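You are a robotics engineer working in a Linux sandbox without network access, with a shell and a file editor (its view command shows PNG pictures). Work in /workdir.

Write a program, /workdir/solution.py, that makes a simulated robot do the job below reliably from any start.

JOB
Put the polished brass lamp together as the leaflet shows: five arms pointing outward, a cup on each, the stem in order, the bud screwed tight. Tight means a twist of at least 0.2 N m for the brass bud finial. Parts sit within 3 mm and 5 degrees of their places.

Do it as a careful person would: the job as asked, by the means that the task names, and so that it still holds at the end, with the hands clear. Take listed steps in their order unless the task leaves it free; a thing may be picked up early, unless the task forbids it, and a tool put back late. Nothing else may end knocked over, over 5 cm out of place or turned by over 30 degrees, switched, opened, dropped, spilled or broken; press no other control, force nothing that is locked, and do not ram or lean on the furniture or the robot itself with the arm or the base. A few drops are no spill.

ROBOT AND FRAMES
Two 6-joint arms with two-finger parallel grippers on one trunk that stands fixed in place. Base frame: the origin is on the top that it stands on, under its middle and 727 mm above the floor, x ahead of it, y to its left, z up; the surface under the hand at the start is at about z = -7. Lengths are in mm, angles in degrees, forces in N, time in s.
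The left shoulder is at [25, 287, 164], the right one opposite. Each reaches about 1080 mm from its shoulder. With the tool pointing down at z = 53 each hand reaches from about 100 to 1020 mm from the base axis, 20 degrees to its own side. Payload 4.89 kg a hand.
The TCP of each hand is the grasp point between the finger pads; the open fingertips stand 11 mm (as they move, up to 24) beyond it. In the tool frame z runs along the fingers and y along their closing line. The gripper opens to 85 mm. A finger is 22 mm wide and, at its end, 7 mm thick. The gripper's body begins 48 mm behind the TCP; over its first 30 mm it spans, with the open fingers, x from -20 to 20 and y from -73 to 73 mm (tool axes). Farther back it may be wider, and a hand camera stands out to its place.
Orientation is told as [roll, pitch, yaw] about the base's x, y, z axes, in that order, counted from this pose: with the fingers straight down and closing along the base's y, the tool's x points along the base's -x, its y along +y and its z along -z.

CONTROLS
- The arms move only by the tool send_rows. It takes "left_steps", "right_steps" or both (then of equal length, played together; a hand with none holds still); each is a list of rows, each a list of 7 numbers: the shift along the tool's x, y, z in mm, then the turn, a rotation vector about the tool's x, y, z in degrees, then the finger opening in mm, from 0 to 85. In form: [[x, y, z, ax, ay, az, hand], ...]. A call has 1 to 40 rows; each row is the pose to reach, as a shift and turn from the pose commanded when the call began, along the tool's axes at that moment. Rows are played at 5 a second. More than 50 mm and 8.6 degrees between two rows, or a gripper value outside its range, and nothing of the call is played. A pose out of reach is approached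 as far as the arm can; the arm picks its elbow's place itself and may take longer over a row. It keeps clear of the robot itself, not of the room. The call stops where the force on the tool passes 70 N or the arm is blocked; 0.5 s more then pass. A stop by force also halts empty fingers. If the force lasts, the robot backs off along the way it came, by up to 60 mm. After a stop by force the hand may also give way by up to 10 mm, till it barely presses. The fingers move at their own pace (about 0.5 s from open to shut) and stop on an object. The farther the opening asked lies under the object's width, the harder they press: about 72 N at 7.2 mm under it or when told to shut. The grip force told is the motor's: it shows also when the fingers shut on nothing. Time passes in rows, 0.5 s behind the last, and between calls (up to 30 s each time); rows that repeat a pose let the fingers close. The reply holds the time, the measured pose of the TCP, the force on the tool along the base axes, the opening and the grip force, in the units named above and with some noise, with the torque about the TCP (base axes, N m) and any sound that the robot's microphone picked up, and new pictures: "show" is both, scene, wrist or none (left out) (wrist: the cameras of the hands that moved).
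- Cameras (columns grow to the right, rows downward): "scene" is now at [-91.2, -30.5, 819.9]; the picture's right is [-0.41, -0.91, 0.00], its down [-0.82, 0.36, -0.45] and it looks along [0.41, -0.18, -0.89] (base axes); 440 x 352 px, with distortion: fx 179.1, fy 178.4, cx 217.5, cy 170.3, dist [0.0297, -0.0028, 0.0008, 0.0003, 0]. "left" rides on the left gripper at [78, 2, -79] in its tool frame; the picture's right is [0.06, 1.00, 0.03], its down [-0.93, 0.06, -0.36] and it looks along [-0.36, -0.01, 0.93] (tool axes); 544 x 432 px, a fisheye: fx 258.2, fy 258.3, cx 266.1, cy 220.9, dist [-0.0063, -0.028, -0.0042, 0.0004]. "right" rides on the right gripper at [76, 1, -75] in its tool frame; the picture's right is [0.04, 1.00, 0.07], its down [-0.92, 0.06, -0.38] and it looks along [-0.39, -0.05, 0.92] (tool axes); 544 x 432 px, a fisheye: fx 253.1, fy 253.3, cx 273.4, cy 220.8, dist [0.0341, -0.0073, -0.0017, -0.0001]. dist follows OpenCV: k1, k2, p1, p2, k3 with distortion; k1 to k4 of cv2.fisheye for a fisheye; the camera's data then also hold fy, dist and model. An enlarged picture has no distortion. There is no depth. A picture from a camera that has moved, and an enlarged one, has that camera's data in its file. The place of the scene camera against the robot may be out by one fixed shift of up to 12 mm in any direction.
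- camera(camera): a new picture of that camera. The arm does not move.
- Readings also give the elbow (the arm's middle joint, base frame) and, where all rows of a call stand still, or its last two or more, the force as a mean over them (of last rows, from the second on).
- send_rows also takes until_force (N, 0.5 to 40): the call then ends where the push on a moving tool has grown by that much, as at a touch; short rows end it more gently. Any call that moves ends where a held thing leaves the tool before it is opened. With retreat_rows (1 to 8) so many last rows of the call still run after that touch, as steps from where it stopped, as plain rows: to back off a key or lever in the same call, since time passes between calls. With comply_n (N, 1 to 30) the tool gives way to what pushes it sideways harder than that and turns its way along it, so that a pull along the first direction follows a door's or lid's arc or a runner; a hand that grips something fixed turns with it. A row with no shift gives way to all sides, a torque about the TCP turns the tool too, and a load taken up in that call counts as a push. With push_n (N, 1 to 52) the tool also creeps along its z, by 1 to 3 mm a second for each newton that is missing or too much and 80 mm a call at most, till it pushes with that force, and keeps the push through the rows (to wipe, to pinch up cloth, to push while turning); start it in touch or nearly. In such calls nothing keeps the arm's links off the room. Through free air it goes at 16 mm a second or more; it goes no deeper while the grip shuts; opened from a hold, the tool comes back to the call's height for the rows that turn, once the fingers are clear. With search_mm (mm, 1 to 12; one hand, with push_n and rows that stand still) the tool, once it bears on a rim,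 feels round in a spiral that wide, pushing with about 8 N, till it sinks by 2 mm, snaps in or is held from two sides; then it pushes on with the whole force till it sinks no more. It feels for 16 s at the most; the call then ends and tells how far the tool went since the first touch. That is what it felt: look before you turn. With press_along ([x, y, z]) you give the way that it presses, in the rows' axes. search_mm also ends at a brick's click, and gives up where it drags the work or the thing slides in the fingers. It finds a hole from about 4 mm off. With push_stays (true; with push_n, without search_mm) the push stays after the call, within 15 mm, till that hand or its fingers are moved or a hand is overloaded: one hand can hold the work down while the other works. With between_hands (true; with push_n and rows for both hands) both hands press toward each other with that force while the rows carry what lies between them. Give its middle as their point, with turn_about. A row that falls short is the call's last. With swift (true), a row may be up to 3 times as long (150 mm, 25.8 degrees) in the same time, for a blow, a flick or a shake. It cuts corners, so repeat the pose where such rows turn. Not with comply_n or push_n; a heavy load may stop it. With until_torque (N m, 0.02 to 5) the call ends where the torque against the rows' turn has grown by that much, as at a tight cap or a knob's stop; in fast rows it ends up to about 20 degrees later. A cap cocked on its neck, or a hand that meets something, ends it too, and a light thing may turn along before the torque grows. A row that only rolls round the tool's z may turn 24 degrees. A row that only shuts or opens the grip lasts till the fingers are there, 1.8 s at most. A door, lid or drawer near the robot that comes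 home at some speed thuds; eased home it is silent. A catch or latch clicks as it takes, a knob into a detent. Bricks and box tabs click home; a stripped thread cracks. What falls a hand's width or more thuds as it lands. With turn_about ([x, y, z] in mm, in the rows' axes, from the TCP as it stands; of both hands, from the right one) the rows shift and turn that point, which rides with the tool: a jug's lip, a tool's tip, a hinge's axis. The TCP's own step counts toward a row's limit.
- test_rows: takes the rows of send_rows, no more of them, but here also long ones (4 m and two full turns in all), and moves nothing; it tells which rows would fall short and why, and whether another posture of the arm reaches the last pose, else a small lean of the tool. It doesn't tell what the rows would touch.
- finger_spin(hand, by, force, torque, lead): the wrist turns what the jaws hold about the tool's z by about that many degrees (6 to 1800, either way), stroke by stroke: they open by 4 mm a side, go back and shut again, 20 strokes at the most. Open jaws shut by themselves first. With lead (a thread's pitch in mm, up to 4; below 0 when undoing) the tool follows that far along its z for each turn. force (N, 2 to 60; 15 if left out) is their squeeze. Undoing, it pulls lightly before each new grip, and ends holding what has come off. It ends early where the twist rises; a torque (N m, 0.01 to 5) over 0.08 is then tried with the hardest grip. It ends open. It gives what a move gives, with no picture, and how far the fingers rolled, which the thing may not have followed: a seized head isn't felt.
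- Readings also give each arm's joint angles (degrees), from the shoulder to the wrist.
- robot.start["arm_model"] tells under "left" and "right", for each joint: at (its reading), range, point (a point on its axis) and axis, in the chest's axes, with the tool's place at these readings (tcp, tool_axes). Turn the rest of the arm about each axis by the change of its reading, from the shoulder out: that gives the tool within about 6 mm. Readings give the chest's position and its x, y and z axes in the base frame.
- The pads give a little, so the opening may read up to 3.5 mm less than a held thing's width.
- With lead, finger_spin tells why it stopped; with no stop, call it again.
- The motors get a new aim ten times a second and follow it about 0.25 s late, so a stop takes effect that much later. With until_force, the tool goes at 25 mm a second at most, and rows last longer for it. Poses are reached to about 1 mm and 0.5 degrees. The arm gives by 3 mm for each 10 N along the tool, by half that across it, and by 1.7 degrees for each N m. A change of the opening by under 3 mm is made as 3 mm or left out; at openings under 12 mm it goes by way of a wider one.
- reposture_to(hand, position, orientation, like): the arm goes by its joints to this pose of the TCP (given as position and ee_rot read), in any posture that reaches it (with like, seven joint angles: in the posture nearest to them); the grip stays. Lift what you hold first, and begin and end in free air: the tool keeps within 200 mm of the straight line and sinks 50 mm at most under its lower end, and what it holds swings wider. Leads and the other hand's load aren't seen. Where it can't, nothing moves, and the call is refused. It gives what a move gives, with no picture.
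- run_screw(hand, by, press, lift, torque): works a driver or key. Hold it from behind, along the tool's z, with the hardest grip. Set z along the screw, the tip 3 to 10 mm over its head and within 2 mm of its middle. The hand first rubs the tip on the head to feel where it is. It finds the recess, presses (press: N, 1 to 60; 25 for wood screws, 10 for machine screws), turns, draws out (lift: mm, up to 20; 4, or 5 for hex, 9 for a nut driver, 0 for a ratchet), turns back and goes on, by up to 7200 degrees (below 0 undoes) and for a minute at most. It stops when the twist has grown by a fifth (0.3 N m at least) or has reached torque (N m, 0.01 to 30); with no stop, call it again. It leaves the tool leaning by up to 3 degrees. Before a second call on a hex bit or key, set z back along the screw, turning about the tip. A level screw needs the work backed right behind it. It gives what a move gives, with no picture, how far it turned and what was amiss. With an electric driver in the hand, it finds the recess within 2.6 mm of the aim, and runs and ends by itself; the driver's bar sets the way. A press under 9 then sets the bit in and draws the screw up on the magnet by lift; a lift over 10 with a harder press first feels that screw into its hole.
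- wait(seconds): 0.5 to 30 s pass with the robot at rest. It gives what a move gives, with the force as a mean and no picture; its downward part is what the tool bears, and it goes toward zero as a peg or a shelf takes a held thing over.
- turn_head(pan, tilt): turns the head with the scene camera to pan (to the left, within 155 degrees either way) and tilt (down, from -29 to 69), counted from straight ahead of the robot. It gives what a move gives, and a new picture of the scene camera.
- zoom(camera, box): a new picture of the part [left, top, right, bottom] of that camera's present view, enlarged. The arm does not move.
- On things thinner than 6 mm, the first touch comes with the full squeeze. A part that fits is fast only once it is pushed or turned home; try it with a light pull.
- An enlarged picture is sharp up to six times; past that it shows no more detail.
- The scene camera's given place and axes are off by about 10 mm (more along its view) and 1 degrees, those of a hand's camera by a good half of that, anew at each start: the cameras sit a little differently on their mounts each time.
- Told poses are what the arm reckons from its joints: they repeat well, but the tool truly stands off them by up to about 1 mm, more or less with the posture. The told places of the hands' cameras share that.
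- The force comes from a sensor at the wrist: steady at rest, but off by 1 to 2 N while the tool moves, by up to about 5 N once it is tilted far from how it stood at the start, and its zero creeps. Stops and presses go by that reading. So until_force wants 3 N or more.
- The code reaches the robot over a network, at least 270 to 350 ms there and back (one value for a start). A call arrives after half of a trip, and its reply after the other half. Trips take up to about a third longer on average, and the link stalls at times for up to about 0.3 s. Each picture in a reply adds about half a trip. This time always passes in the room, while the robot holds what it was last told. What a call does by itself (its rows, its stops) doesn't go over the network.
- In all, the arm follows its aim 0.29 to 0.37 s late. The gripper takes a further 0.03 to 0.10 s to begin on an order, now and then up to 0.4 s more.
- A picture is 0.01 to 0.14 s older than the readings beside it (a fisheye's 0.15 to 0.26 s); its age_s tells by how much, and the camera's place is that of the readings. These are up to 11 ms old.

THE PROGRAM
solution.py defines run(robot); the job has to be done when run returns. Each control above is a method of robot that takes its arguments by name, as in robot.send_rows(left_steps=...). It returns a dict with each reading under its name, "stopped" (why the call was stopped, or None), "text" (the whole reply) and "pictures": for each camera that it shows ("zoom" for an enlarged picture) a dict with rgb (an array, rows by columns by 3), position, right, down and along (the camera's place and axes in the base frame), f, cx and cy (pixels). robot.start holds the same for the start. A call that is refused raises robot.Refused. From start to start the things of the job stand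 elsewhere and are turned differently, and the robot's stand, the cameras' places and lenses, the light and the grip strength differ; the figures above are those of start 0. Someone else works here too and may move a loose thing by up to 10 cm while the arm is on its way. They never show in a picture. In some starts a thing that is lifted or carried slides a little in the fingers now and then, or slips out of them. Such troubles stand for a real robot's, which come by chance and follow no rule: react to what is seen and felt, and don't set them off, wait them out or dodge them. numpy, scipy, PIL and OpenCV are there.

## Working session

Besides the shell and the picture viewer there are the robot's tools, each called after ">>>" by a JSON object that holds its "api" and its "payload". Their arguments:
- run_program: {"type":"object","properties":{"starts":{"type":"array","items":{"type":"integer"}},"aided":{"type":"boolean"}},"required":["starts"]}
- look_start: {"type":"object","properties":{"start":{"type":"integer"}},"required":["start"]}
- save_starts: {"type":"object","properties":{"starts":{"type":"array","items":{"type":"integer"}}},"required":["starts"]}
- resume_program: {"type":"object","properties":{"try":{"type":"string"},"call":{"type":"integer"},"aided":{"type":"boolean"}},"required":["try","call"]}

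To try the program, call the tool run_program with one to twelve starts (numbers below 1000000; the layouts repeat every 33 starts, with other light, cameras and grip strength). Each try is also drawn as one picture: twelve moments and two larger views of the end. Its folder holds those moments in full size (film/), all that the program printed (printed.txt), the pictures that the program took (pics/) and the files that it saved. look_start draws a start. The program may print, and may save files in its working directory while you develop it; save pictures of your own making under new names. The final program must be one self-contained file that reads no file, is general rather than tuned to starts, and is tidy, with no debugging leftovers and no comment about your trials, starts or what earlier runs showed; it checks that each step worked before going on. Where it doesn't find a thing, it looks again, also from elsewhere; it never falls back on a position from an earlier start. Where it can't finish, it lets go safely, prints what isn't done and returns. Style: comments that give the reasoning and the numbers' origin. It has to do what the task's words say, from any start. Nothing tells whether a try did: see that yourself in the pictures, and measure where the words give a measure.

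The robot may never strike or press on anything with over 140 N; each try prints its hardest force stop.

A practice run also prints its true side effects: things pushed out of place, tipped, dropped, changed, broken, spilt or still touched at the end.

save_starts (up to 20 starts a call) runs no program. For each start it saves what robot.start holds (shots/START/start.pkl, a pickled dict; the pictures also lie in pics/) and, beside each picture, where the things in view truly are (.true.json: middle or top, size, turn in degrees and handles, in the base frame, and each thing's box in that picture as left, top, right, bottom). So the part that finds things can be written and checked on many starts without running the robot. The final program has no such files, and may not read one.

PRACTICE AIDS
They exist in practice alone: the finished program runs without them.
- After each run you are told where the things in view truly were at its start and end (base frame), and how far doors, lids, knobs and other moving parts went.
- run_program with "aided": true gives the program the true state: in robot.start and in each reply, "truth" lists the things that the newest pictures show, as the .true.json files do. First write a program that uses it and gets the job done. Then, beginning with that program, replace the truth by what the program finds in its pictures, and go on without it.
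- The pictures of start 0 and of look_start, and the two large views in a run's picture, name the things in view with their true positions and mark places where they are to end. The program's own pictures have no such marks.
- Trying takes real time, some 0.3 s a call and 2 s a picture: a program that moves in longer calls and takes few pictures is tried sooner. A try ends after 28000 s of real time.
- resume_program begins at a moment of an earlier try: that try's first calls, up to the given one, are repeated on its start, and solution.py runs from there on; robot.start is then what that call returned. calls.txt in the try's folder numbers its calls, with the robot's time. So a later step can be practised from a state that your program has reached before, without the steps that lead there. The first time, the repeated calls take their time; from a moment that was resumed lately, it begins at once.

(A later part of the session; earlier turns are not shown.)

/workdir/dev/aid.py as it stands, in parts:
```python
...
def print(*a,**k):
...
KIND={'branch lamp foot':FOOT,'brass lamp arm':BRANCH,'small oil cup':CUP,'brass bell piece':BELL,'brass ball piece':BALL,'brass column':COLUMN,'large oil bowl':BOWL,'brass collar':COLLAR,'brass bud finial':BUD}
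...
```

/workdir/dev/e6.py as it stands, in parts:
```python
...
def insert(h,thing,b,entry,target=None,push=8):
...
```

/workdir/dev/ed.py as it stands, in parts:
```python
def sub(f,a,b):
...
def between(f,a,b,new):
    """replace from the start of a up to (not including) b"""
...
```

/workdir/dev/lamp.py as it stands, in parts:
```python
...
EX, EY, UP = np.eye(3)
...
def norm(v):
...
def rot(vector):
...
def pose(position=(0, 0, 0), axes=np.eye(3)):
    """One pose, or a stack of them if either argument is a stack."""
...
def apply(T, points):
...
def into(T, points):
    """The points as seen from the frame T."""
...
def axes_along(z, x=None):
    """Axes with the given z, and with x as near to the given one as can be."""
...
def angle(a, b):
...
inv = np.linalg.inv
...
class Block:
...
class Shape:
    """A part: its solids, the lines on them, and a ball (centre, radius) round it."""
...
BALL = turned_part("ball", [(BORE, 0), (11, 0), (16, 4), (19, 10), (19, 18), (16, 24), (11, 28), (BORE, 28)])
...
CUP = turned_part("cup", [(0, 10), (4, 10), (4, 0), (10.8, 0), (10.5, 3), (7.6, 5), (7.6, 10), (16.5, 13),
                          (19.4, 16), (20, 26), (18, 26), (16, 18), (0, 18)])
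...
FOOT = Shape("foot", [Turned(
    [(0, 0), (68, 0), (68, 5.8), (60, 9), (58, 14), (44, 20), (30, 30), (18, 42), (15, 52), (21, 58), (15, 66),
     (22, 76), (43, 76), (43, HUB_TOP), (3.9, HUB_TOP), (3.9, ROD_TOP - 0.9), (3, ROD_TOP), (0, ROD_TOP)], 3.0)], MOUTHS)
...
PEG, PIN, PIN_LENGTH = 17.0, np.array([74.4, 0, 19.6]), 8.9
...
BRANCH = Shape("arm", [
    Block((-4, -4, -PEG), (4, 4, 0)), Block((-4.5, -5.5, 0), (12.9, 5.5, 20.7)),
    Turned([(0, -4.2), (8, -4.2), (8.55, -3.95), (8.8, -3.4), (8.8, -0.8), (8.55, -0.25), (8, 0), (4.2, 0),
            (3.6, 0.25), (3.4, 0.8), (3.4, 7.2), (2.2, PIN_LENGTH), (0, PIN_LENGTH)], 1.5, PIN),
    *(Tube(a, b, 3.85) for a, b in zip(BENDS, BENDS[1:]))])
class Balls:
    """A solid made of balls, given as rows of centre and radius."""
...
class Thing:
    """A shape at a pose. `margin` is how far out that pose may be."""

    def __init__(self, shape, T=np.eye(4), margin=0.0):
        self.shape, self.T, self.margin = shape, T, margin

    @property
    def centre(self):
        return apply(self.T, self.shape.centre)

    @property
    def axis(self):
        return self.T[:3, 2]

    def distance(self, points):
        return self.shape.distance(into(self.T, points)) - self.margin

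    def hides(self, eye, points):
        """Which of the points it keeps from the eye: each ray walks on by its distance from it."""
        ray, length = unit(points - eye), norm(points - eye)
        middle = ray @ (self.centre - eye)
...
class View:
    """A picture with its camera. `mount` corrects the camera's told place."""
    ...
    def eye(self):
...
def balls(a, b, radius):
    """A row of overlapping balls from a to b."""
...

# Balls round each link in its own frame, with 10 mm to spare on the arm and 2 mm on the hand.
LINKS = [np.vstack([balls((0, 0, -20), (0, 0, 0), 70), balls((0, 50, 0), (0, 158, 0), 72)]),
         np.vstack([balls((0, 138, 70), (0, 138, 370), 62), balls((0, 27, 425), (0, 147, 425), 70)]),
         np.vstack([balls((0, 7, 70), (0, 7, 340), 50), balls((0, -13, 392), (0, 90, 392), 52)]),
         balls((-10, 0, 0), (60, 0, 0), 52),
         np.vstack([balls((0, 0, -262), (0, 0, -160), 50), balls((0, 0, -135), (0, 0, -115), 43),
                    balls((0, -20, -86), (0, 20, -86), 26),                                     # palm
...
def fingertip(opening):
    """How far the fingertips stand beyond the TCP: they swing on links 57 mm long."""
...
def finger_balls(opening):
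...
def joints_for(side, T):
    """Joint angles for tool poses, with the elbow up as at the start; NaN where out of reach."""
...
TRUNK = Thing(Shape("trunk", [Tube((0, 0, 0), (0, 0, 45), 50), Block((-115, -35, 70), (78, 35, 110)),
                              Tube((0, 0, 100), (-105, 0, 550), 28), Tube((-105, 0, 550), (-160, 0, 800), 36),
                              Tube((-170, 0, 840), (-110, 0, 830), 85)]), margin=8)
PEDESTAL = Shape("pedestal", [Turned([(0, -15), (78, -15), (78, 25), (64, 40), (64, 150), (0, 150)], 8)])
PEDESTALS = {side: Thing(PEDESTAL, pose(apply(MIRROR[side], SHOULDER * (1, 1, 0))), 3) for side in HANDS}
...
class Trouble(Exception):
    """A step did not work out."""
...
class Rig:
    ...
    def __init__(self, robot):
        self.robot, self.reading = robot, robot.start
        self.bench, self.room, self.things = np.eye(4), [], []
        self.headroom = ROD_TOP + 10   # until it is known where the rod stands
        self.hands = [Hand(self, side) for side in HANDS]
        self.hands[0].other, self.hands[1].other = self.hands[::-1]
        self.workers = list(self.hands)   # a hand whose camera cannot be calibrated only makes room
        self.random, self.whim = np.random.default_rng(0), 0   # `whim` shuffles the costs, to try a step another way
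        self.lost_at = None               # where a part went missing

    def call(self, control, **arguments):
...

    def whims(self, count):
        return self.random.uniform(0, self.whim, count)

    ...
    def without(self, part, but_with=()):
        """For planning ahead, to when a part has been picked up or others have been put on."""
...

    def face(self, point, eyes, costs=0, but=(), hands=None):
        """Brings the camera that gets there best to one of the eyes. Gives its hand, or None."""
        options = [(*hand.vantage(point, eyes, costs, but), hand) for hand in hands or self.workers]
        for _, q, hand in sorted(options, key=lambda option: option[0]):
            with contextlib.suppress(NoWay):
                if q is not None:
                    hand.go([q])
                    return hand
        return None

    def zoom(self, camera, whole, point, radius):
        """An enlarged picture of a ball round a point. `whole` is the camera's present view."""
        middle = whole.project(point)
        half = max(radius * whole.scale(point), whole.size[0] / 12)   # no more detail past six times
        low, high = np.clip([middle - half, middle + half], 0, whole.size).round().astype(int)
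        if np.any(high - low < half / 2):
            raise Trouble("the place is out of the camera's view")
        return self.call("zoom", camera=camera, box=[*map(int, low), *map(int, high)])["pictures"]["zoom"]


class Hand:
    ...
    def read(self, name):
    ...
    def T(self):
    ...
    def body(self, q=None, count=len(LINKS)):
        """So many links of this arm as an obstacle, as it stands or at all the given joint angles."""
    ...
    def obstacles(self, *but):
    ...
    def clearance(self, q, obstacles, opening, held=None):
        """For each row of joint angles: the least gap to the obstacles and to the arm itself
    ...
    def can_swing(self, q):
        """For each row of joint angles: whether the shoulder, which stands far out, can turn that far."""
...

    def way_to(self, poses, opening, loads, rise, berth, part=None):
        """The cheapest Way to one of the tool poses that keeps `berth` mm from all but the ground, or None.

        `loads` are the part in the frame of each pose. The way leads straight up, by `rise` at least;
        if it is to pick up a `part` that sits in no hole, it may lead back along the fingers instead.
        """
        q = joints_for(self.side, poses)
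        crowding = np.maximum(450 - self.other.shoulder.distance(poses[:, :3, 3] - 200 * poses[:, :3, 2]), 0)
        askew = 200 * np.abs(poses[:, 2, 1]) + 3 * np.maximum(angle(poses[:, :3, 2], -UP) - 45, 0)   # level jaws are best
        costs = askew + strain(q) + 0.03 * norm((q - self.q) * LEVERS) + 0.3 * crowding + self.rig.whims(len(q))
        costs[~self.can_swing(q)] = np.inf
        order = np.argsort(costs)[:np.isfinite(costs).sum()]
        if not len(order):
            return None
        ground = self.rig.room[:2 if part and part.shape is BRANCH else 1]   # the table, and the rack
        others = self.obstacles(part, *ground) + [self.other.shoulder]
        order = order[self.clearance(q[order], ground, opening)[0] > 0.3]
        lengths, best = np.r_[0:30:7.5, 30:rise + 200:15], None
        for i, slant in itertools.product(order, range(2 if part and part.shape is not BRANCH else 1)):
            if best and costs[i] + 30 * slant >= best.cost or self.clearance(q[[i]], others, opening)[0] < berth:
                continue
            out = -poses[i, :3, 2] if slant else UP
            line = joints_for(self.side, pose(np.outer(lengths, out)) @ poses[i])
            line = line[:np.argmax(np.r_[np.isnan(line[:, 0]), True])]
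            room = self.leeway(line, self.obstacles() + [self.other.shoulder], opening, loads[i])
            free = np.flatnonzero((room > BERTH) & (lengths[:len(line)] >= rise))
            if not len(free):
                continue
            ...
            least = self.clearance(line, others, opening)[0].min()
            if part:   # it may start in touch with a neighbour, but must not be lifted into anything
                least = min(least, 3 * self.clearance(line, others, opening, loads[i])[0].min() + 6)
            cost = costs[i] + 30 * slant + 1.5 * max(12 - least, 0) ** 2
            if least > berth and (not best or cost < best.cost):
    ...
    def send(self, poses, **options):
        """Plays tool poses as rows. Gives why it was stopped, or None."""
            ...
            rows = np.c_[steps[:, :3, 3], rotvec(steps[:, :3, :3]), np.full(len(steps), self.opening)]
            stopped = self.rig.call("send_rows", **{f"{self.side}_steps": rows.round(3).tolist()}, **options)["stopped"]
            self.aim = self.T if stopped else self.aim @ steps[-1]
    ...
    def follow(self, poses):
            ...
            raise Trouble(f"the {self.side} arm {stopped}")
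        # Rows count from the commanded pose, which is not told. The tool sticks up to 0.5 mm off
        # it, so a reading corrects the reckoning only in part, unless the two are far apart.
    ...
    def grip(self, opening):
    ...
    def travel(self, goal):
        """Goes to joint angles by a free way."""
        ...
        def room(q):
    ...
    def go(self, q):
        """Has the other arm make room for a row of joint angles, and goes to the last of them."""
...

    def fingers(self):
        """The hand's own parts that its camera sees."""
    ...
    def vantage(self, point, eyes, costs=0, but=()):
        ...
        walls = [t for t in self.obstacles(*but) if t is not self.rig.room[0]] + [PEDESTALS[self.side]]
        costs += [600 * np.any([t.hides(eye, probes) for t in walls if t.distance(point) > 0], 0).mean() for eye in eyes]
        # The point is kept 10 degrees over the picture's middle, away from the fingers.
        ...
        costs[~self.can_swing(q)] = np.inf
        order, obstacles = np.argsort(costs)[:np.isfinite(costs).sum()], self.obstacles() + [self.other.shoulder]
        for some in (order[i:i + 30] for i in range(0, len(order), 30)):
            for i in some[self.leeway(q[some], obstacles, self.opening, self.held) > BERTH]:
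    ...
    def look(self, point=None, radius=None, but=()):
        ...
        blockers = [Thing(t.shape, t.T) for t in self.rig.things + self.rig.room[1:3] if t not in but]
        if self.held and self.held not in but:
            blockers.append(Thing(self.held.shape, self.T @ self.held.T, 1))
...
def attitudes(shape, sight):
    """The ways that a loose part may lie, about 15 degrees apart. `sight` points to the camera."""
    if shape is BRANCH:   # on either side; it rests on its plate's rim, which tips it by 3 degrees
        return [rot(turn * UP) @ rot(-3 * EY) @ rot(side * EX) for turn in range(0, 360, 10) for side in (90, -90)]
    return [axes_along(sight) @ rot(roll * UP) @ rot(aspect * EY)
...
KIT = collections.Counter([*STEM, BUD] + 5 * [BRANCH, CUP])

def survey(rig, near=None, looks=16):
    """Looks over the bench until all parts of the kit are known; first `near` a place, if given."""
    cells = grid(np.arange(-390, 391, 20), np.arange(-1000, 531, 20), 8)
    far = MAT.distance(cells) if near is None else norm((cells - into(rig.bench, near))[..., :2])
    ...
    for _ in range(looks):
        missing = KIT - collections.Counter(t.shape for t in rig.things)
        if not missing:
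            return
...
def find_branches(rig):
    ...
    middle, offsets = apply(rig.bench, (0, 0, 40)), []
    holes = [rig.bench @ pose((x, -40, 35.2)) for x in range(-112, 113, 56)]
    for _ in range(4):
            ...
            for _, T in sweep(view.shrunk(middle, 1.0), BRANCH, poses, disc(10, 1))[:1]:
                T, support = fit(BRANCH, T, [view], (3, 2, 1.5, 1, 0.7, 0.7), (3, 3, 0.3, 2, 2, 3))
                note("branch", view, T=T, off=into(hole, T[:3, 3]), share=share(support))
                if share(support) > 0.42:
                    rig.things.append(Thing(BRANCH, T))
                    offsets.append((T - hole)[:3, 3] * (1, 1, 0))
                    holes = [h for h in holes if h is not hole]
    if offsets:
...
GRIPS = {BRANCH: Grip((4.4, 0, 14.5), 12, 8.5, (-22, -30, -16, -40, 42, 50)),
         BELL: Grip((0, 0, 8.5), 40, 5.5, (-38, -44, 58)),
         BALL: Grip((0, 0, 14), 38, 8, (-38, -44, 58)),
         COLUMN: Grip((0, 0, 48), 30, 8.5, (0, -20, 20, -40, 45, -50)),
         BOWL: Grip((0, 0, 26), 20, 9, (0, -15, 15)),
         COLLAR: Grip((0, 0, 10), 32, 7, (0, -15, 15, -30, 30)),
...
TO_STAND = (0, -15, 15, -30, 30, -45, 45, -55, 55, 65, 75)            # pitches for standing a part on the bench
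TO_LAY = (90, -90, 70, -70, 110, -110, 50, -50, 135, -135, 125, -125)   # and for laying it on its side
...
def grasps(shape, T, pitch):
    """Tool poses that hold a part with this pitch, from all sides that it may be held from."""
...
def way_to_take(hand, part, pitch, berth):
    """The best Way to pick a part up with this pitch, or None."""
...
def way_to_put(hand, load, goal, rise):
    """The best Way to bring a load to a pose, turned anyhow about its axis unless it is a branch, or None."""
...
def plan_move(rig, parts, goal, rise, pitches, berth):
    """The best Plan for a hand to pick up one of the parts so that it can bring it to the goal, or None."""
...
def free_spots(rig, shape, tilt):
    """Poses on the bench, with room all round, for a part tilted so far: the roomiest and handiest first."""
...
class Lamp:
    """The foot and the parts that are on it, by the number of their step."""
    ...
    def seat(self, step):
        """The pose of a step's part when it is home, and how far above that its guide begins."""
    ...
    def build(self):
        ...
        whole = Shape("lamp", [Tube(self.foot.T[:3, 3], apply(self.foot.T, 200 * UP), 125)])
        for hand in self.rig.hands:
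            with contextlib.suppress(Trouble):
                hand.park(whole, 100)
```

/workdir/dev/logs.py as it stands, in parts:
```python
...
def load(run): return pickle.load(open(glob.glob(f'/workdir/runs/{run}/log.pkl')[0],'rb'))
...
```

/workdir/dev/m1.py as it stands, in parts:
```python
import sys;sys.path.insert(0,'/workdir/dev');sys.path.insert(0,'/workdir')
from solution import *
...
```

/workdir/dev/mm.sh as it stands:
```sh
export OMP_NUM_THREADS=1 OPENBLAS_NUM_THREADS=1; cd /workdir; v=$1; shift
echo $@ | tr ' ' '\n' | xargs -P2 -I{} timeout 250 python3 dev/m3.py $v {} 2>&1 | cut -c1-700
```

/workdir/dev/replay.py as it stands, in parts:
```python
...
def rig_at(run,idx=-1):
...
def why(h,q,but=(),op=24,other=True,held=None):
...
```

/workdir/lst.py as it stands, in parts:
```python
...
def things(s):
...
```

View /workdir/pics/m0.png

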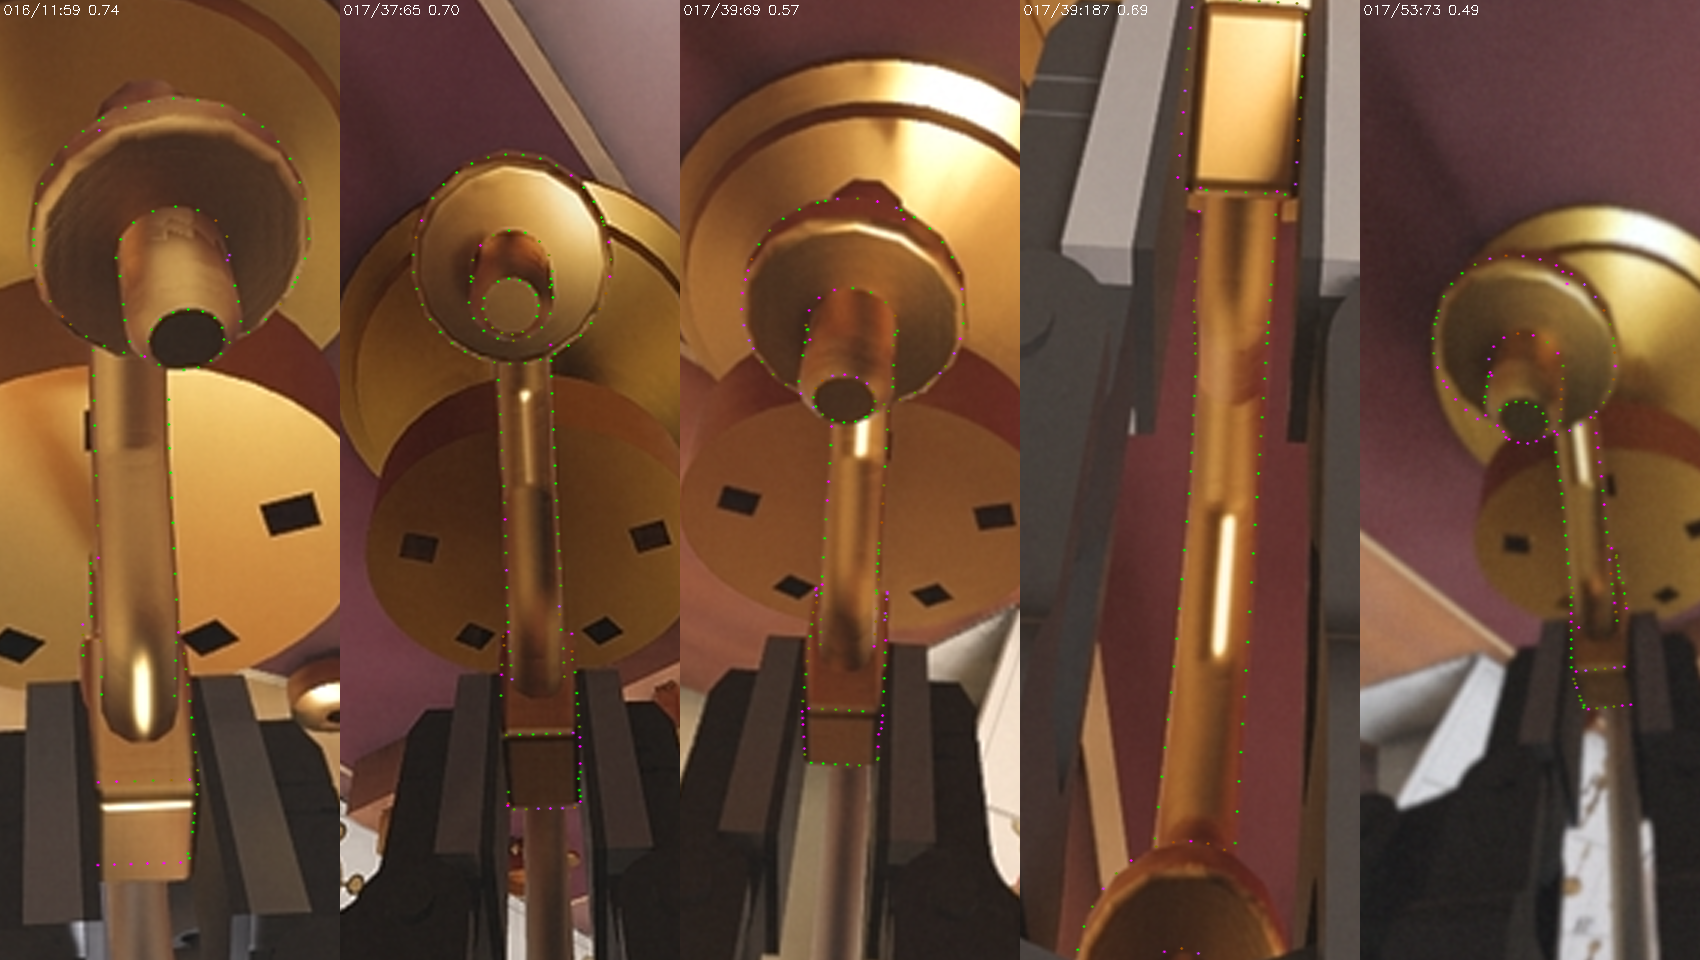

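```bash
cd /workdir && grep -v -E " (glint|final|branch|spot|peck|lamp) " runs/017_start44/notes.txt | sed -E 's/ (turn|plain|gap|entry|out|off|proof|rival|place|spot)=(\[[^]]*\]|[^ ]*)//g' | cut -c1-130 | awk '$1>=100 && $1 ~ /^[0-9]+$/{p=1} p' | grep -v "recognise.*share=0.[0-5]" | head -70; grep -E " (foot|calibrated|lifted|refound) " runs/017_start44/notes.txt | cut -c1-120
```

```text
100 331s pick side=left part=arm T=[440.1 637.0 68.3 t136.3 h-120.9] cost=202
101 338s again best=arm [435.2 625.5 41.4 t2.8 h59.8] moved=[1.97 0.94 -0.00] share=0.797 in_view=1
102 345s gripped F=[-0.30 1.00 0.00]
103 351s held best=arm [494.0 512.4 148.6 t0.9 h68.5] moved=[-0.52 -0.43 0.28] share=0.786
106 364s placed best=arm [493.7 513.4 104.4 t1.2 h67.9] moved=[-0.21 0.93 0.45] share=0.834 n=156
107 364s pick side=left part=bell T=[389.9 594.2 31.9 t165.0 h82.6] cost=236
108 373s again best=bell [389.7 592.2 6.3 t0.0 h-0.0] moved=[-0.01 -0.43 0.00] share=0.888 in_view=1
109 382s gripped F=[0.30 0.90 -0.40]
110 396s held best=bell [245.6 -74.1 87.9 t0.2 h-29.8] moved=[0.45 -0.08 -0.22] share=0.868
111 410s pick side=left part=bell T=[249.8 -71.0 22.6 t142.0 h30.0] cost=115
112 414s again best=bell [244.3 -73.7 -2.7 t0.0 h180.0] moved=[-0.19 0.31 -0.01] share=0.88 in_view=1
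113 424s gripped F=[-1.10 1.20 0.00]
114 434s held best=bell [484.0 484.1 304.8 t2.7 h-103.7] moved=[0.92 0.06 0.06] share=0.829
118 463s placed best=bell [482.7 484.7 103.8 t0.2 h-3.4] moved=[0.01 0.44 -0.18] share=0.806 n=129
119 463s pick side=left part=ball T=[465.1 -54.4 24.8 t142.0 h45.0] cost=38.3
120 467s again best=ball [460.7 -59.3 -2.7 t0.0 h-180.0] moved=[0.33 -0.10 -0.03] share=0.866 in_view=1
121 476s gripped F=[-1.10 0.70 -1.20]
   STOP send_rows stopped in row 17 (left hand): the held thing left the tool; the commanded pose is now the measured one
Trouble: the ball slipped out of the fingers.
122 483s whole
124 483s recognise best=ball [495.6 -145.5 25.1 t133.6 h-120.6] share=0.811 in_view=1
125 483s pick side=left part=ball T=[493.8 -135.9 29.2 t158.7 h91.1] cost=189
126 490s again best=ball [495.5 -143.6 25.9 t140.6 h-119.4] moved=[-0.57 0.71 -0.32] share=0.0699 in_view=1
127 495s again best=ball [495.6 -145.9 25.1 t134.2 h-120.4] moved=[-0.02 -0.51 -0.04] share=0.043 in_view=1
Trouble: the ball is no longer where it was seen.
128 497s whole
130 497s recognise best=ball [484.3 -169.4 6.4 t48.4 h-70.3] share=0.707 in_view=1
131 497s pick side=left part=ball T=[475.6 -179.7 29.4 t158.1 h93.2] cost=241
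132 503s again best=ball [484.0 -170.3 6.1 t46.6 h-71.5] moved=[-0.35 -0.54 -0.04] share=0.0724 in_view=1
133 508s again best=ball [484.5 -170.7 5.4 t43.6 h-72.8] moved=[0.43 -0.55 -0.19] share=0.0833 in_view=1
Trouble: the ball is no longer where it was seen.
134 510s whole
136 510s recognise best=ball [469.7 -207.6 6.4 t47.7 h-61.2] share=0.758 in_view=1
137 510s pick side=left part=ball T=[460.7 -217.4 29.6 t158.3 h91.3] cost=338
138 515s again best=ball [469.3 -206.9 6.8 t49.4 h-59.5] moved=[-0.01 0.33 0.10] share=0.0878 in_view=1
139 518s again best=ball [470.3 -207.6 5.8 t45.1 h-63.5] moved=[0.29 0.57 -0.19] share=0.0456 in_view=1
Trouble: the ball is no longer where it was seen.
140 521s whole
142 521s recognise best=ball [458.1 -238.7 6.2 t46.8 h-92.6] share=0.743 in_view=1
143 521s pick side=left part=ball T=[449.4 -248.4 29.5 t158.6 h92.4] cost=431
144 526s again best=ball [456.4 -238.9 6.4 t47.6 h-92.3] moved=[-1.19 -0.48 0.08] share=0.0778 in_view=1
145 528s again best=ball [459.5 -240.9 5.5 t43.7 h-93.5] moved=[1.32 -1.54 -0.20] share=0.042 in_view=1
Trouble: the ball is no longer where it was seen.
146 531s whole
148 531s recognise best=ball [445.6 -270.5 6.1 t46.3 h-63.2] share=0.835 in_view=1
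Trouble: the ball cannot be got at.
Trouble: the ball cannot be got at.
Trouble: the ball cannot be got at.
Traceback (most recent call last):
  File "solution.py", line 1903, in run
    Lamp(rig,foot).build();print('DONE')
    ~~~~~~~~~~~~~~~~~~~~^^
  File "solution.py", line 1844, in build
    self.persist(lambda: self.put_on(step), shape)
    ~~~~~~~~~~~~^^^^^^^^^^^^^^^^^^^^^^^^^^^^^^^^^^
  File "solution.py", line 1838, in persist
    raise Trouble("it failed too often")
<run_path>.Trouble: it failed too often

real 642.8935203552246 cpu 85.714008047
1 8s foot T=[470.3 486.1 6.5 t0.0 h0.0] share=0.88
2 13s foot T=[482.9 476.8 15.1 t0.0 h0.0] share=0.864
3 20s foot T=[474.2 477.2 2.3 t0.0 h0.0] share=0.831
4 23s foot T=[485.8 473.7 7.2 t0.0 h0.0] share=0.905
5 23s calibrated side=left T=[482.4 484.9 6.3 t0.0 h-3.7] mount=[5.9 7.0 8.4 t0.4 h0.0] share=0.817
7 31s foot T=[484.4 477.3 6.5 t0.0 h-3.7] share=0.844
8 34s foot T=[485.2 477.5 6.0 t0.0 h-3.7] share=0.894
9 38s foot T=[488.6 483.0 9.4 t0.0 h-3.7] share=0.837
10 41s foot T=[487.8 478.6 6.0 t0.0 h-3.7] share=0.853
11 41s calibrated side=right T=[483.1 483.9 5.6 t0.0 h-3.8] mount=[0.6 -6.3 0.3 t0.1 h0.0] share=0.808
```

```bash
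cd /workdir && cat > dev/t21.py <<'E'
from replay import *
import lamp as M
rig=rig_at('017_start44');L=load('017_start44');ball=Thing(BALL,L[148]['best'][1]);rig.things.append(ball)
foot=[t for t in rig.things if t.shape is FOOT][0];lamp=Lamp(rig,foot);seat,entry=lamp.seat(6)
for h in rig.hands: print(h.side,h.q,[p for p in TO_STAND if way_to_take(h,ball,p,3)])
with rig.without(ball):
  for s in free_spots(rig,BALL,0):
    print(s[:3,3],bool(plan_move(rig,[ball],s,40,TO_STAND,3)),bool(plan_move(rig,[Thing(BALL,s)],seat,entry+28,GRIPS[BALL].pitches,3)))
print([(t.shape.name,t.T[:3,3].round()) for t in rig.things if t.shape is BALL])
E
python3 dev/t21.py; sh dev/mm.sh v 22
```

```text
left [ 65.7  29.7  84.8 125.4 123.1 -48.9] []
right [  1.9 -53.4 109.7  26.6  96.   13.2] []
[460.36 -59.18  -2.71] False True
[244.54 -74.04  -2.71] False True
[368.57 -98.86  -2.71] False True
[204.85  17.74  -2.71] False True
[192.46 116.97   6.29] False True
[537.28 196.32  -2.71] False True
[576.97 104.54  -2.71] False True
[ 408.25 -190.65   -2.71] False True
[('ball', array([ 446., -270.,    6.]))]
22 FAIL 17 39s rcup15 rarm24 rarm24 rarm24 rarm44 rarm24 lbell38 lball38 rcolum20 rbowl0 rcolla0 rbud33 rbud0 rcup0 rcup0 rcup0 rcup0 <the cup cannot be got at.> <the cup cannot be got at.>
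```

```bash
cd /workdir && cat > dev/t21.py <<'E'
from replay import *
import lamp as M
rig=rig_at('017_start44');L=load('017_start44');ball=Thing(BALL,L[148]['best'][1]);rig.things.append(ball)
print(into(rig.bench,ball.centre),ball.axis@rig.bench[:3,:3],into(rig.bench,[460,-59,0]))
h=rig.hands[1]
for p in (0,45,-45):
  for T in grasps(BALL,ball.T,p)[::6]:
    q=joints_for('right',T)
    if not np.isnan(q[0]): print(p,q.round(),h.can_swing(q[None]),why(h,q,[ball],50,False))
rig=rig_at('mock_start22');foot=[t for t in rig.things if t.shape is FOOT][0]
print(foot.T[:3,3],[(t.shape.name,t.T[:3,3].round()) for t in rig.things if t.shape in(CUP,)])
cup=[t for t in rig.things if t.shape is CUP and t.T[2,3]<50][0]
for b in [t for t in rig.things if t.shape is BRANCH]:
  seat=b.T@pose(PIN)
  if min(norm(t.T[:3,3]-seat[:3,3]) for t in rig.things)>10:
    for h in rig.hands:
      print(h.side,seat[:3,3],[p for p in TO_STAND if way_to_take(h,cup,p,3)],[p for p in GRIPS[CUP].pitches if way_to_put(h,Thing(CUP,inv(grasps(CUP,cup.T,p)[0])@cup.T),seat,37)])
E
python3 dev/t21.py
```

```text
[ 343.45 -820.8     9.46] [ 0.1  -0.72  0.69] [ 249.6  -620.02   -6.29]
0 [ -31.    9.  153.  152.   44. -103.] [ True] ([('table', 8.4), ('walls', -45.7)], 'self', 60, 'low', 0)
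0 [-31.   9. 153. 152.  45. 166.] [ True] ([('table', -9.3), ('walls', -84.9)], 'self', 60, 'low', -18)
0 [-31.   9. 153. 152.  44.  77.] [ True] ([('table', 8.4), ('walls', -45.7)], 'self', 60, 'low', 0)
0 [-31.   9. 153. 152.  45. -14.] [ True] ([('table', -9.3), ('walls', -42.1)], 'self', 60, 'low', -18)
45 [  0.   6. 137. 144.  89. -68.] [ True] ([('table', 12.1), ('walls', -36.7)], 'self', 60, 'low', 3)
45 [-45.  37. 140.  83.  24.  -3.] [ True] ([('table', -39.3), ('walls', -58.1)], 'self', 60, 'low', -48)
45 [-21.  27. 116.  89.  59. -36.] [ True] ([('table', -12.0), ('walls', -225.5)], 'self', 60, 'low', -20)
-45 [-21.  27. 116.  89.  59. 144.] [ True] ([('table', -12.0), ('walls', -225.5)], 'self', 60, 'low', -20)
-45 [  0.   6. 137. 144.  89. 112.] [ True] ([('table', 12.1), ('walls', -36.7)], 'self', 60, 'low', 3)
[247.  -57.    0.7] [('cup', array([36., 79.,  2.])), ('cup', array([ 251., -162.,  116.])), ('cup', array([348., -86., 116.])), ('cup', array([148., -93., 116.])), ('cup', array([306.,  30., 116.]))]
left [182.42  25.65 116.35] [] [0, -15, 15, -30, 30, -45, 45]
right [182.42  25.65 116.35] [] [0, -15, 15, -30, 30, -45, 45]
```

```bash
cd /workdir && cat > dev/t21.py <<'E'
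from replay import *
import lamp as M
t=true_things(22);t=t['things'] if isinstance(t,dict) else t
print([(x['centre'],x['yaw'],x['tilt']) for x in t if 'cup' in x['name']])
rig=rig_at('mock_start22');
cup=[t for t in rig.things if t.shape is CUP and t.T[2,3]<50][0];print(cup.axis)
h=rig.hands[0]
R=[]
for p in TO_STAND+TO_LAY:
  for T in grasps(CUP,cup.T,p):
    q=joints_for('left',T)
    if not np.isnan(q[0]): R.append((h.clearance(q[None],h.obstacles(cup),52)[0][0],p,q.round(),why(h,q,[cup],52,False)))
for r in sorted(R,key=lambda r:-r[0])[:6]: print(r)
for n in range(33):
    t=true_things(n);t=t['things'] if isinstance(t,dict) else t
    o=[(x['name'].split()[-2:],x['centre'],x['tilt']) for x in t if x['name'] in KIND and x['tilt']>6 and not('column' in x['name'] or 'bud' in x['name'])]
    if o: print(n,o)
E
python3 dev/t21.py; grep -E "final name=cup" runs/*_start22/notes.txt | cut -c1-120
```

```text
[([73.0, 226.0, 14.0], -63.0, 0), ([47.0, 80.0, 7.0], 93.0, 62), ([108.0, 2.0, 14.0], -103.0, 0), ([434.0, -190.0, 14.0], -11.0, 0), ([184.0, 250.0, 14.0], 46.0, 0)]
[0.88 0.05 0.47]
(np.float64(2.049753476267316), -15, array([ 40.,   9., 139., 111.,  60.,  33.]), ([('table', 9.2), ('rack', 2.3), ('arm', 5.2), ('trunk', 2.0)], 'self', 60, 'low', 0))
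(np.float64(-3.5145202407311142), -30, array([ 50.,   6., 138., 116.,  69.,  59.]), ([('table', 2.5), ('rack', 6.7), ('arm', 2.2), ('trunk', -3.5)], 'self', 60, 'low', -6))
(np.float64(-6.076871523533857), 30, array([  50.,    6.,  138.,  116.,   69., -121.]), ([('table', 2.5), ('rack', 0.6), ('arm', 2.2), ('trunk', -6.1)], 'self', 60, 'low', -6))
(np.float64(-6.591921248876952), -30, array([ 37.,  -3., 153., 132.,  57.,  12.]), ([('table', -3.8), ('trunk', -6.6)], 'self', 60, 'low', -12))
(np.float64(-6.591921248876961), 30, array([  37.,   -3.,  153.,  132.,   57., -168.]), ([('table', -3.8), ('rack', 2.7), ('trunk', -6.6)], 'self', 60, 'low', -12))
(np.float64(-6.898724307104274), -15, array([ 42.,  11., 136., 108.,  62.,  48.]), ([('table', 1.9), ('rack', 2.1), ('arm', -6.9), ('trunk', 6.3)], 'self', 60, 'low', -7))
0 [(['bell', 'piece'], [164.0, -576.0, 13.0], 25)]
1 [(['oil', 'cup'], [241.0, 434.0, 14.0], 63)]
3 [(['bell', 'piece'], [174.0, -384.0, 14.0], 24)]
6 [(['oil', 'cup'], [500.0, 921.0, 8.0], 62)]
10 [(['brass', 'collar'], [322.0, -500.0, 5.0], 26)]
13 [(['oil', 'cup'], [211.0, 439.0, 7.0], 62)]
14 [(['oil', 'cup'], [149.0, 76.0, 12.0], 63)]
16 [(['oil', 'cup'], [77.0, 217.0, 10.0], 63)]
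17 [(['oil', 'cup'], [111.0, 244.0, 13.0], 63), (['oil', 'cup'], [231.0, 362.0, 13.0], 63)]
19 [(['oil', 'cup'], [153.0, 305.0, 13.0], 63), (['bell', 'piece'], [225.0, -387.0, 16.0], 16), (['brass', 'collar'], [206.0, -234.0, 10.0], 26)]
20 [(['oil', 'cup'], [207.0, 396.0, 12.0], 63), (['ball', 'piece'], [488.0, -110.0, 12.0], 11)]
21 [(['bell', 'piece'], [157.0, -284.0, 17.0], 17)]
22 [(['oil', 'cup'], [47.0, 80.0, 7.0], 62)]
23 [(['oil', 'cup'], [163.0, 268.0, 14.0], 63)]
24 [(['bell', 'piece'], [198.0, -377.0, 17.0], 18)]
26 [(['oil', 'cup'], [167.0, 321.0, 7.0], 62)]
28 [(['oil', 'cup'], [147.0, 325.0, 11.0], 63), (['ball', 'piece'], [496.0, -81.0, 13.0], 46)]
31 [(['oil', 'cup'], [155.0, -14.0, 10.0], 63)]grep: runs/*_start22/notes.txt: No such file or directory
```

```bash
cd /workdir && ls shots/22/pics; python3 -c "
import cv2
im=cv2.imread('shots/22/pics/000_scene.png');cv2.imwrite('pics/m0.png',cv2.resize(im[130:330,60:330],None,fx=3.5,fy=3.5,interpolation=cv2.INTER_CUBIC))"; ls -d runs/*start22
```

```text
000_left.json
000_left.png
000_left.true.json
000_right.json
000_right.png
000_right.true.json
000_scene.json
000_scene.png
000_scene.true.json
runs/007_start22
runs/mock_start22
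```

View /workdir/pics/m0.png

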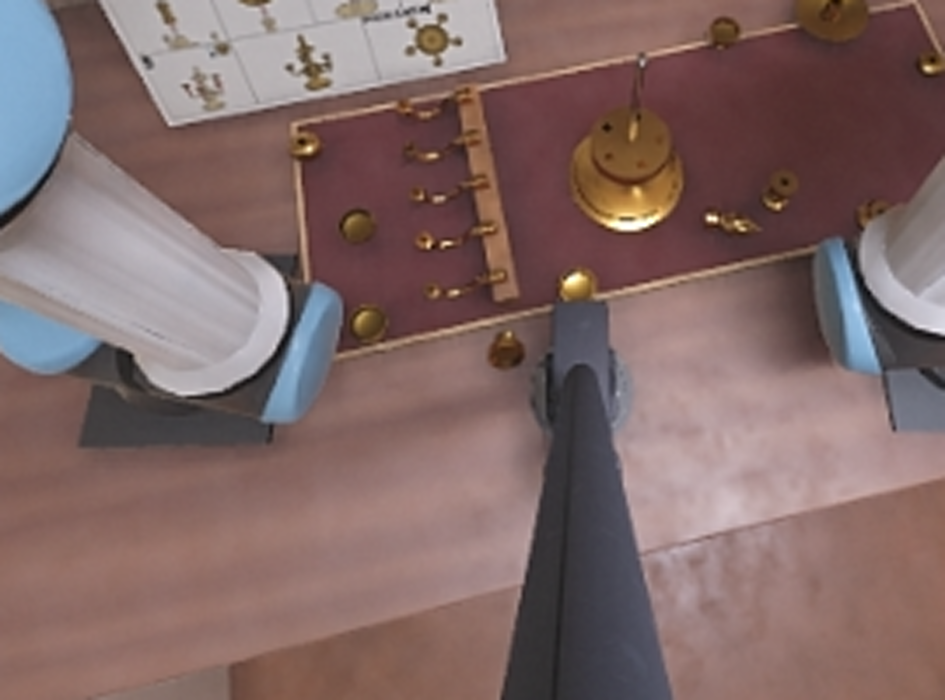

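```bash
cd /workdir && cp -r src pics/src_017 && cat > /tmp/p1.py <<'E'
import sys;sys.path.insert(0,'/workdir/dev')
from ed import *
# body
sub(3,'''# Balls round each link in its own frame, with 10 mm to spare on the arm and 2 mm on the hand.
''','''# Balls round each link in its own frame, with 10 mm to spare on the arm and 2 mm on the hand.
# The forearm touches things 60 mm from its axis, well outside its tube; the upper arm is taken alike.
''')
sub(3,'''balls((0, 27, 425), (0, 147, 425), 70)]),
         np.vstack([balls((0, 7, 70), (0, 7, 340), 50), balls((0, -13, 392), (0, 90, 392), 52)]),
         balls((-10, 0, 0), (60, 0, 0), 52),''','''balls((0, 27, 425), (0, 147, 425), 70),
                    balls((0, 101, 120), (0, 27, 360), 70)]),
         np.vstack([balls((0, 7, 0), (0, 7, 392), 72), balls((0, 60, 392), (0, 100, 392), 52)]),
         balls((-20, 0, 0), (60, 0, 0), 52),''')
sub(3,"85)]), margin=8)","85)]), margin=4)")
# things
sub(1,'''    """A shape at a pose. `margin` is how far out that pose may be."""

    def __init__(self, shape, T=np.eye(4), margin=0.0):
        self.shape, self.T, self.margin = shape, T, margin
''','''    """A shape at a pose. `margin` is how far out that pose may be; `grip` tells how it is held, if it is."""

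    def __init__(self, shape, T=np.eye(4), margin=0.0, grip=None):
        self.shape, self.T, self.margin, self.grip = shape, T, margin, grip
''')
sub(1,'''        return self.T[:3, 2]

''','''        return self.T[:3, 2]

    @property
    def pegged(self):
        """Whether it is a branch that stands in a hole."""
        return self.shape is BRANCH and angle(self.axis, UP) < 15

''')
# rig
sub(4,'''    def whims(self, count):''','''    def lose(self, part):
        self.things.remove(part)
        self.lost_at = part.centre

    def whims(self, count):''')
between(4,'''    def face(self''','''    def zoom(''','''    def face(self, point, eyes, costs=0, but=(), hands=None, beside=False):
        """Brings the camera that gets there best to one of the eyes. Gives its hand, or None.

        The other arm makes room, unless the camera is to stand `beside` it.
        """
        options = [(*hand.vantage(point, eyes, costs, but, beside), hand) for hand in hands or self.workers]
        for _, q, hand in sorted(options, key=lambda option: option[0]):
            with contextlib.suppress(NoWay):
                if q is not None:
                    if beside:
                        hand.travel(q)
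                    else:
                        hand.go([q])
                    return hand
        return None

''')
sub(4,'''        ground = self.rig.room[:2 if part and part.shape is BRANCH else 1]   # the table, and the rack''','''        ground = self.rig.room[:2 if pegged else 1]   # the table, and the rack''')
sub(4,'''    def way_to(self, poses, opening, loads, rise, berth, part=None):''','''    def way_to(self, poses, opening, loads, rise, berth, part=None, pegged=False):''')
sub(4,'''a `part` that sits in no hole, it''','''a `part` that is not `pegged` in a hole, it''')
sub(4,'''self.clearance(q[order], ground, opening)[0] > 0.3]''','''self.clearance(q[order], ground, min(opening, 52))[0] > 0.3]   # closing fingers reach farther''')
sub(4,'''range(2 if part and part.shape is not BRANCH else 1)''','''range(2 if part and not pegged else 1)''')
sub(4,'''            if part:   # it may start in touch with a neighbour, but must not be lifted into anything
                least = min(least, 3 * self.clearance(line, others, opening, loads[i])[0].min() + 6)''','''            if part:   # it may start in touch with a neighbour, but must not be lifted into anything
                gaps = self.clearance(line, others, opening, loads[i])[0]
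                least = min(least, 3 * (gaps.min() - min(gaps[0], 0)) + 6)''')
between(4,'''            stopped = self.rig.call("send_rows"''','''        # Rows count''','''            reply = self.rig.call("send_rows", **{f"{self.side}_steps": rows.round(3).tolist()}, **options)
            # What the links touch, the wrist cannot feel; only the reply's text tells of it.
            stopped = reply["stopped"] or ("leant on something" if "leant on" in reply["text"] else None)
            self.aim = self.T if stopped else self.aim @ steps[-1]
            if self.held and (self.read("finger_gap") < 3 or "left the tool" in (stopped or "")):
                lost, self.held, self.rig.lost_at = self.held, None, self.T[:3, 3]
                self.opening = lost.grip.opening
                raise Trouble(f"the {lost.shape.name} slipped out of the fingers")
            if stopped:
                return stopped
        return None

    def follow(self, poses):
        """Plays poses that are expected to touch nothing, and checks the arrival."""
        way = np.array([self.aim, *poses])
        stopped = self.send([*poses, poses[-1]])   # the arm lags by about a row
        if stopped:
            if self.way_out is None:
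                self.way_out = way[max(norm((way - self.T)[:, :3, 3]).argmin() - 1, 0)]
            raise Trouble(f"the {self.side} arm {stopped}")
''')
between(4,'''    def fingers(self):''','''        costs += [600''','''    def gripper(self, with_camera=True):
        """The hand as it hides things."""
        gap = float(self.read("finger_gap"))
        pads = [Block((-11.5, y, fingertip(gap) - 38), (11.5, y + 8, fingertip(gap) + 0.5))
                for y in (gap / 2, -gap / 2 - 8)]
        rows = np.vstack([finger_balls(gap), LINKS[-1][(LINKS[-1][:, 0] == 0) | with_camera]])
        return Thing(Shape("gripper", pads + [Balls(rows)]), self.T)

    def vantage(self, point, eyes, costs, but, beside):
        """The cheapest (cost, joint angles) that put the camera at one of `eyes`, facing a point."""
        costs = costs + np.zeros(len(eyes))
        probes = point + np.vstack([np.zeros(3), 15 * np.eye(3)[:2], -15 * np.eye(3)[:2]])
        walls = [t for t in self.obstacles(*but) if t is not self.rig.room[0]] + [PEDESTALS[self.side]]
        obstacles = self.obstacles() + [self.other.shoulder]
        if beside:
            walls += [self.other.gripper(), self.other.body(count=4)]
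            obstacles.append(Thing(self.other.body().shape, margin=50))   # which leaves that arm room to work
''')
sub(4,'''        order, obstacles = np.argsort(costs)[:np.isfinite(costs).sum()], self.obstacles() + [self.other.shoulder]
''','''        order = np.argsort(costs)[:np.isfinite(costs).sum()]
''')
between(4,'''        if self.held and self.held not in but:''',None,'''        for hand in self.rig.hands:
            blockers += [hand.gripper(hand is not self), hand.body(count=4), PEDESTALS[hand.side]]
            if hand.held and hand.held not in but:
                blockers.append(Thing(hand.held.shape, hand.T @ hand.held.T, 1))
        return View(picture, self.mount, blockers + [TRUNK])
''')
sub(4,'''        self.bench, self.room, self.things = np.eye(4), [], []
''','''        self.bench, self.room, self.things, self.holes = np.eye(4), [], [], []   # `holes` are the rack's
''')
# find
sub(5,'''    if shape is BRANCH:   # on either side; it rests on its plate's rim, which tips it by 3 degrees
        return [rot(turn * UP) @ rot(-3 * EY) @ rot(side * EX) for turn in range(0, 360, 10) for side in (90, -90)]''','''    if shape is BRANCH:   # on either side, where its plate's rim tips it by 3 degrees, or leaning on something
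        return [rot(turn * UP) @ rot(tip * EY) @ rot(side * roll * EX) for turn in range(0, 360, 10)
                for tip in (-3, -21, 15) for roll in (90, 62, 118) for side in (1, -1)]''')
sub(5,'''def survey(rig, near=None, looks=16):
    """Looks over the bench until all parts of the kit are known; first `near` a place, if given."""
''','''def missing_parts(rig):
    return KIT - collections.Counter(t.shape for t in rig.things + [h.held for h in rig.hands if h.held])


def survey(rig, looks=16):
    """Looks over the bench until all parts of the kit are known; first near the place where one went missing."""
    near, rig.lost_at = rig.lost_at, None
''')
sub(5,'''        missing = KIT - collections.Counter(t.shape for t in rig.things)
''','''        missing = missing_parts(rig)
''')
sub(5,'''(3, 3, 0.3, 2, 2, 3))''','''(3, 3, 0.05, 2, 2, 3))''')
sub(5,'''(x, -40, 35.2)''','''(x, -40, 34.8)''')
sub(5,'''                    rig.things.append(Thing(BRANCH, T))
''','''                    rig.things.append(Thing(BRANCH, T))
                    rig.holes.append(pose(apply(T, -PEG / 2 * UP) + PEG / 2 * UP, axes_along(UP, T[:3, 0])))
''')
E
python3 /tmp/p1.py; grep -E "calibrated|Trouble" runs/017_start39/notes.txt | head -3 | cut -c1-150; python3 - <<'E'
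import sys;sys.path.insert(0,'/workdir/dev')
from replay import *
z=[]
for n in range(33):
    t=true_things(n);t=t['things'] if isinstance(t,dict) else t
    z0=[x for x in t if 'foot' in x['name']][0]['foot_top_z'][0]
    z+=[(x['centre'][2]-z0-(rot(x['tilt']*EY)@BRANCH.centre)[2],x['tilt']) for x in t if 'arm' in x['name']]
print(np.mean(z,0),np.std(z,0),BRANCH.centre)
E
```

```text
5 25s calibrated side=left T=[262.7 510.4 1.8 t0.0 h-10.8] mount=[-1.8 -2.1 6.1 t0.5 h-0.2] share=0.842
11 46s calibrated side=right T=[262.9 510.2 1.0 t0.0 h-11.1] mount=[0.7 2.8 1.6 t0.1 h-1.0] share=0.782
Trouble: the arm does not go down to its seat.
[34.23  2.92] [0.57 0.88] [39.35  0.09  5.07]
```

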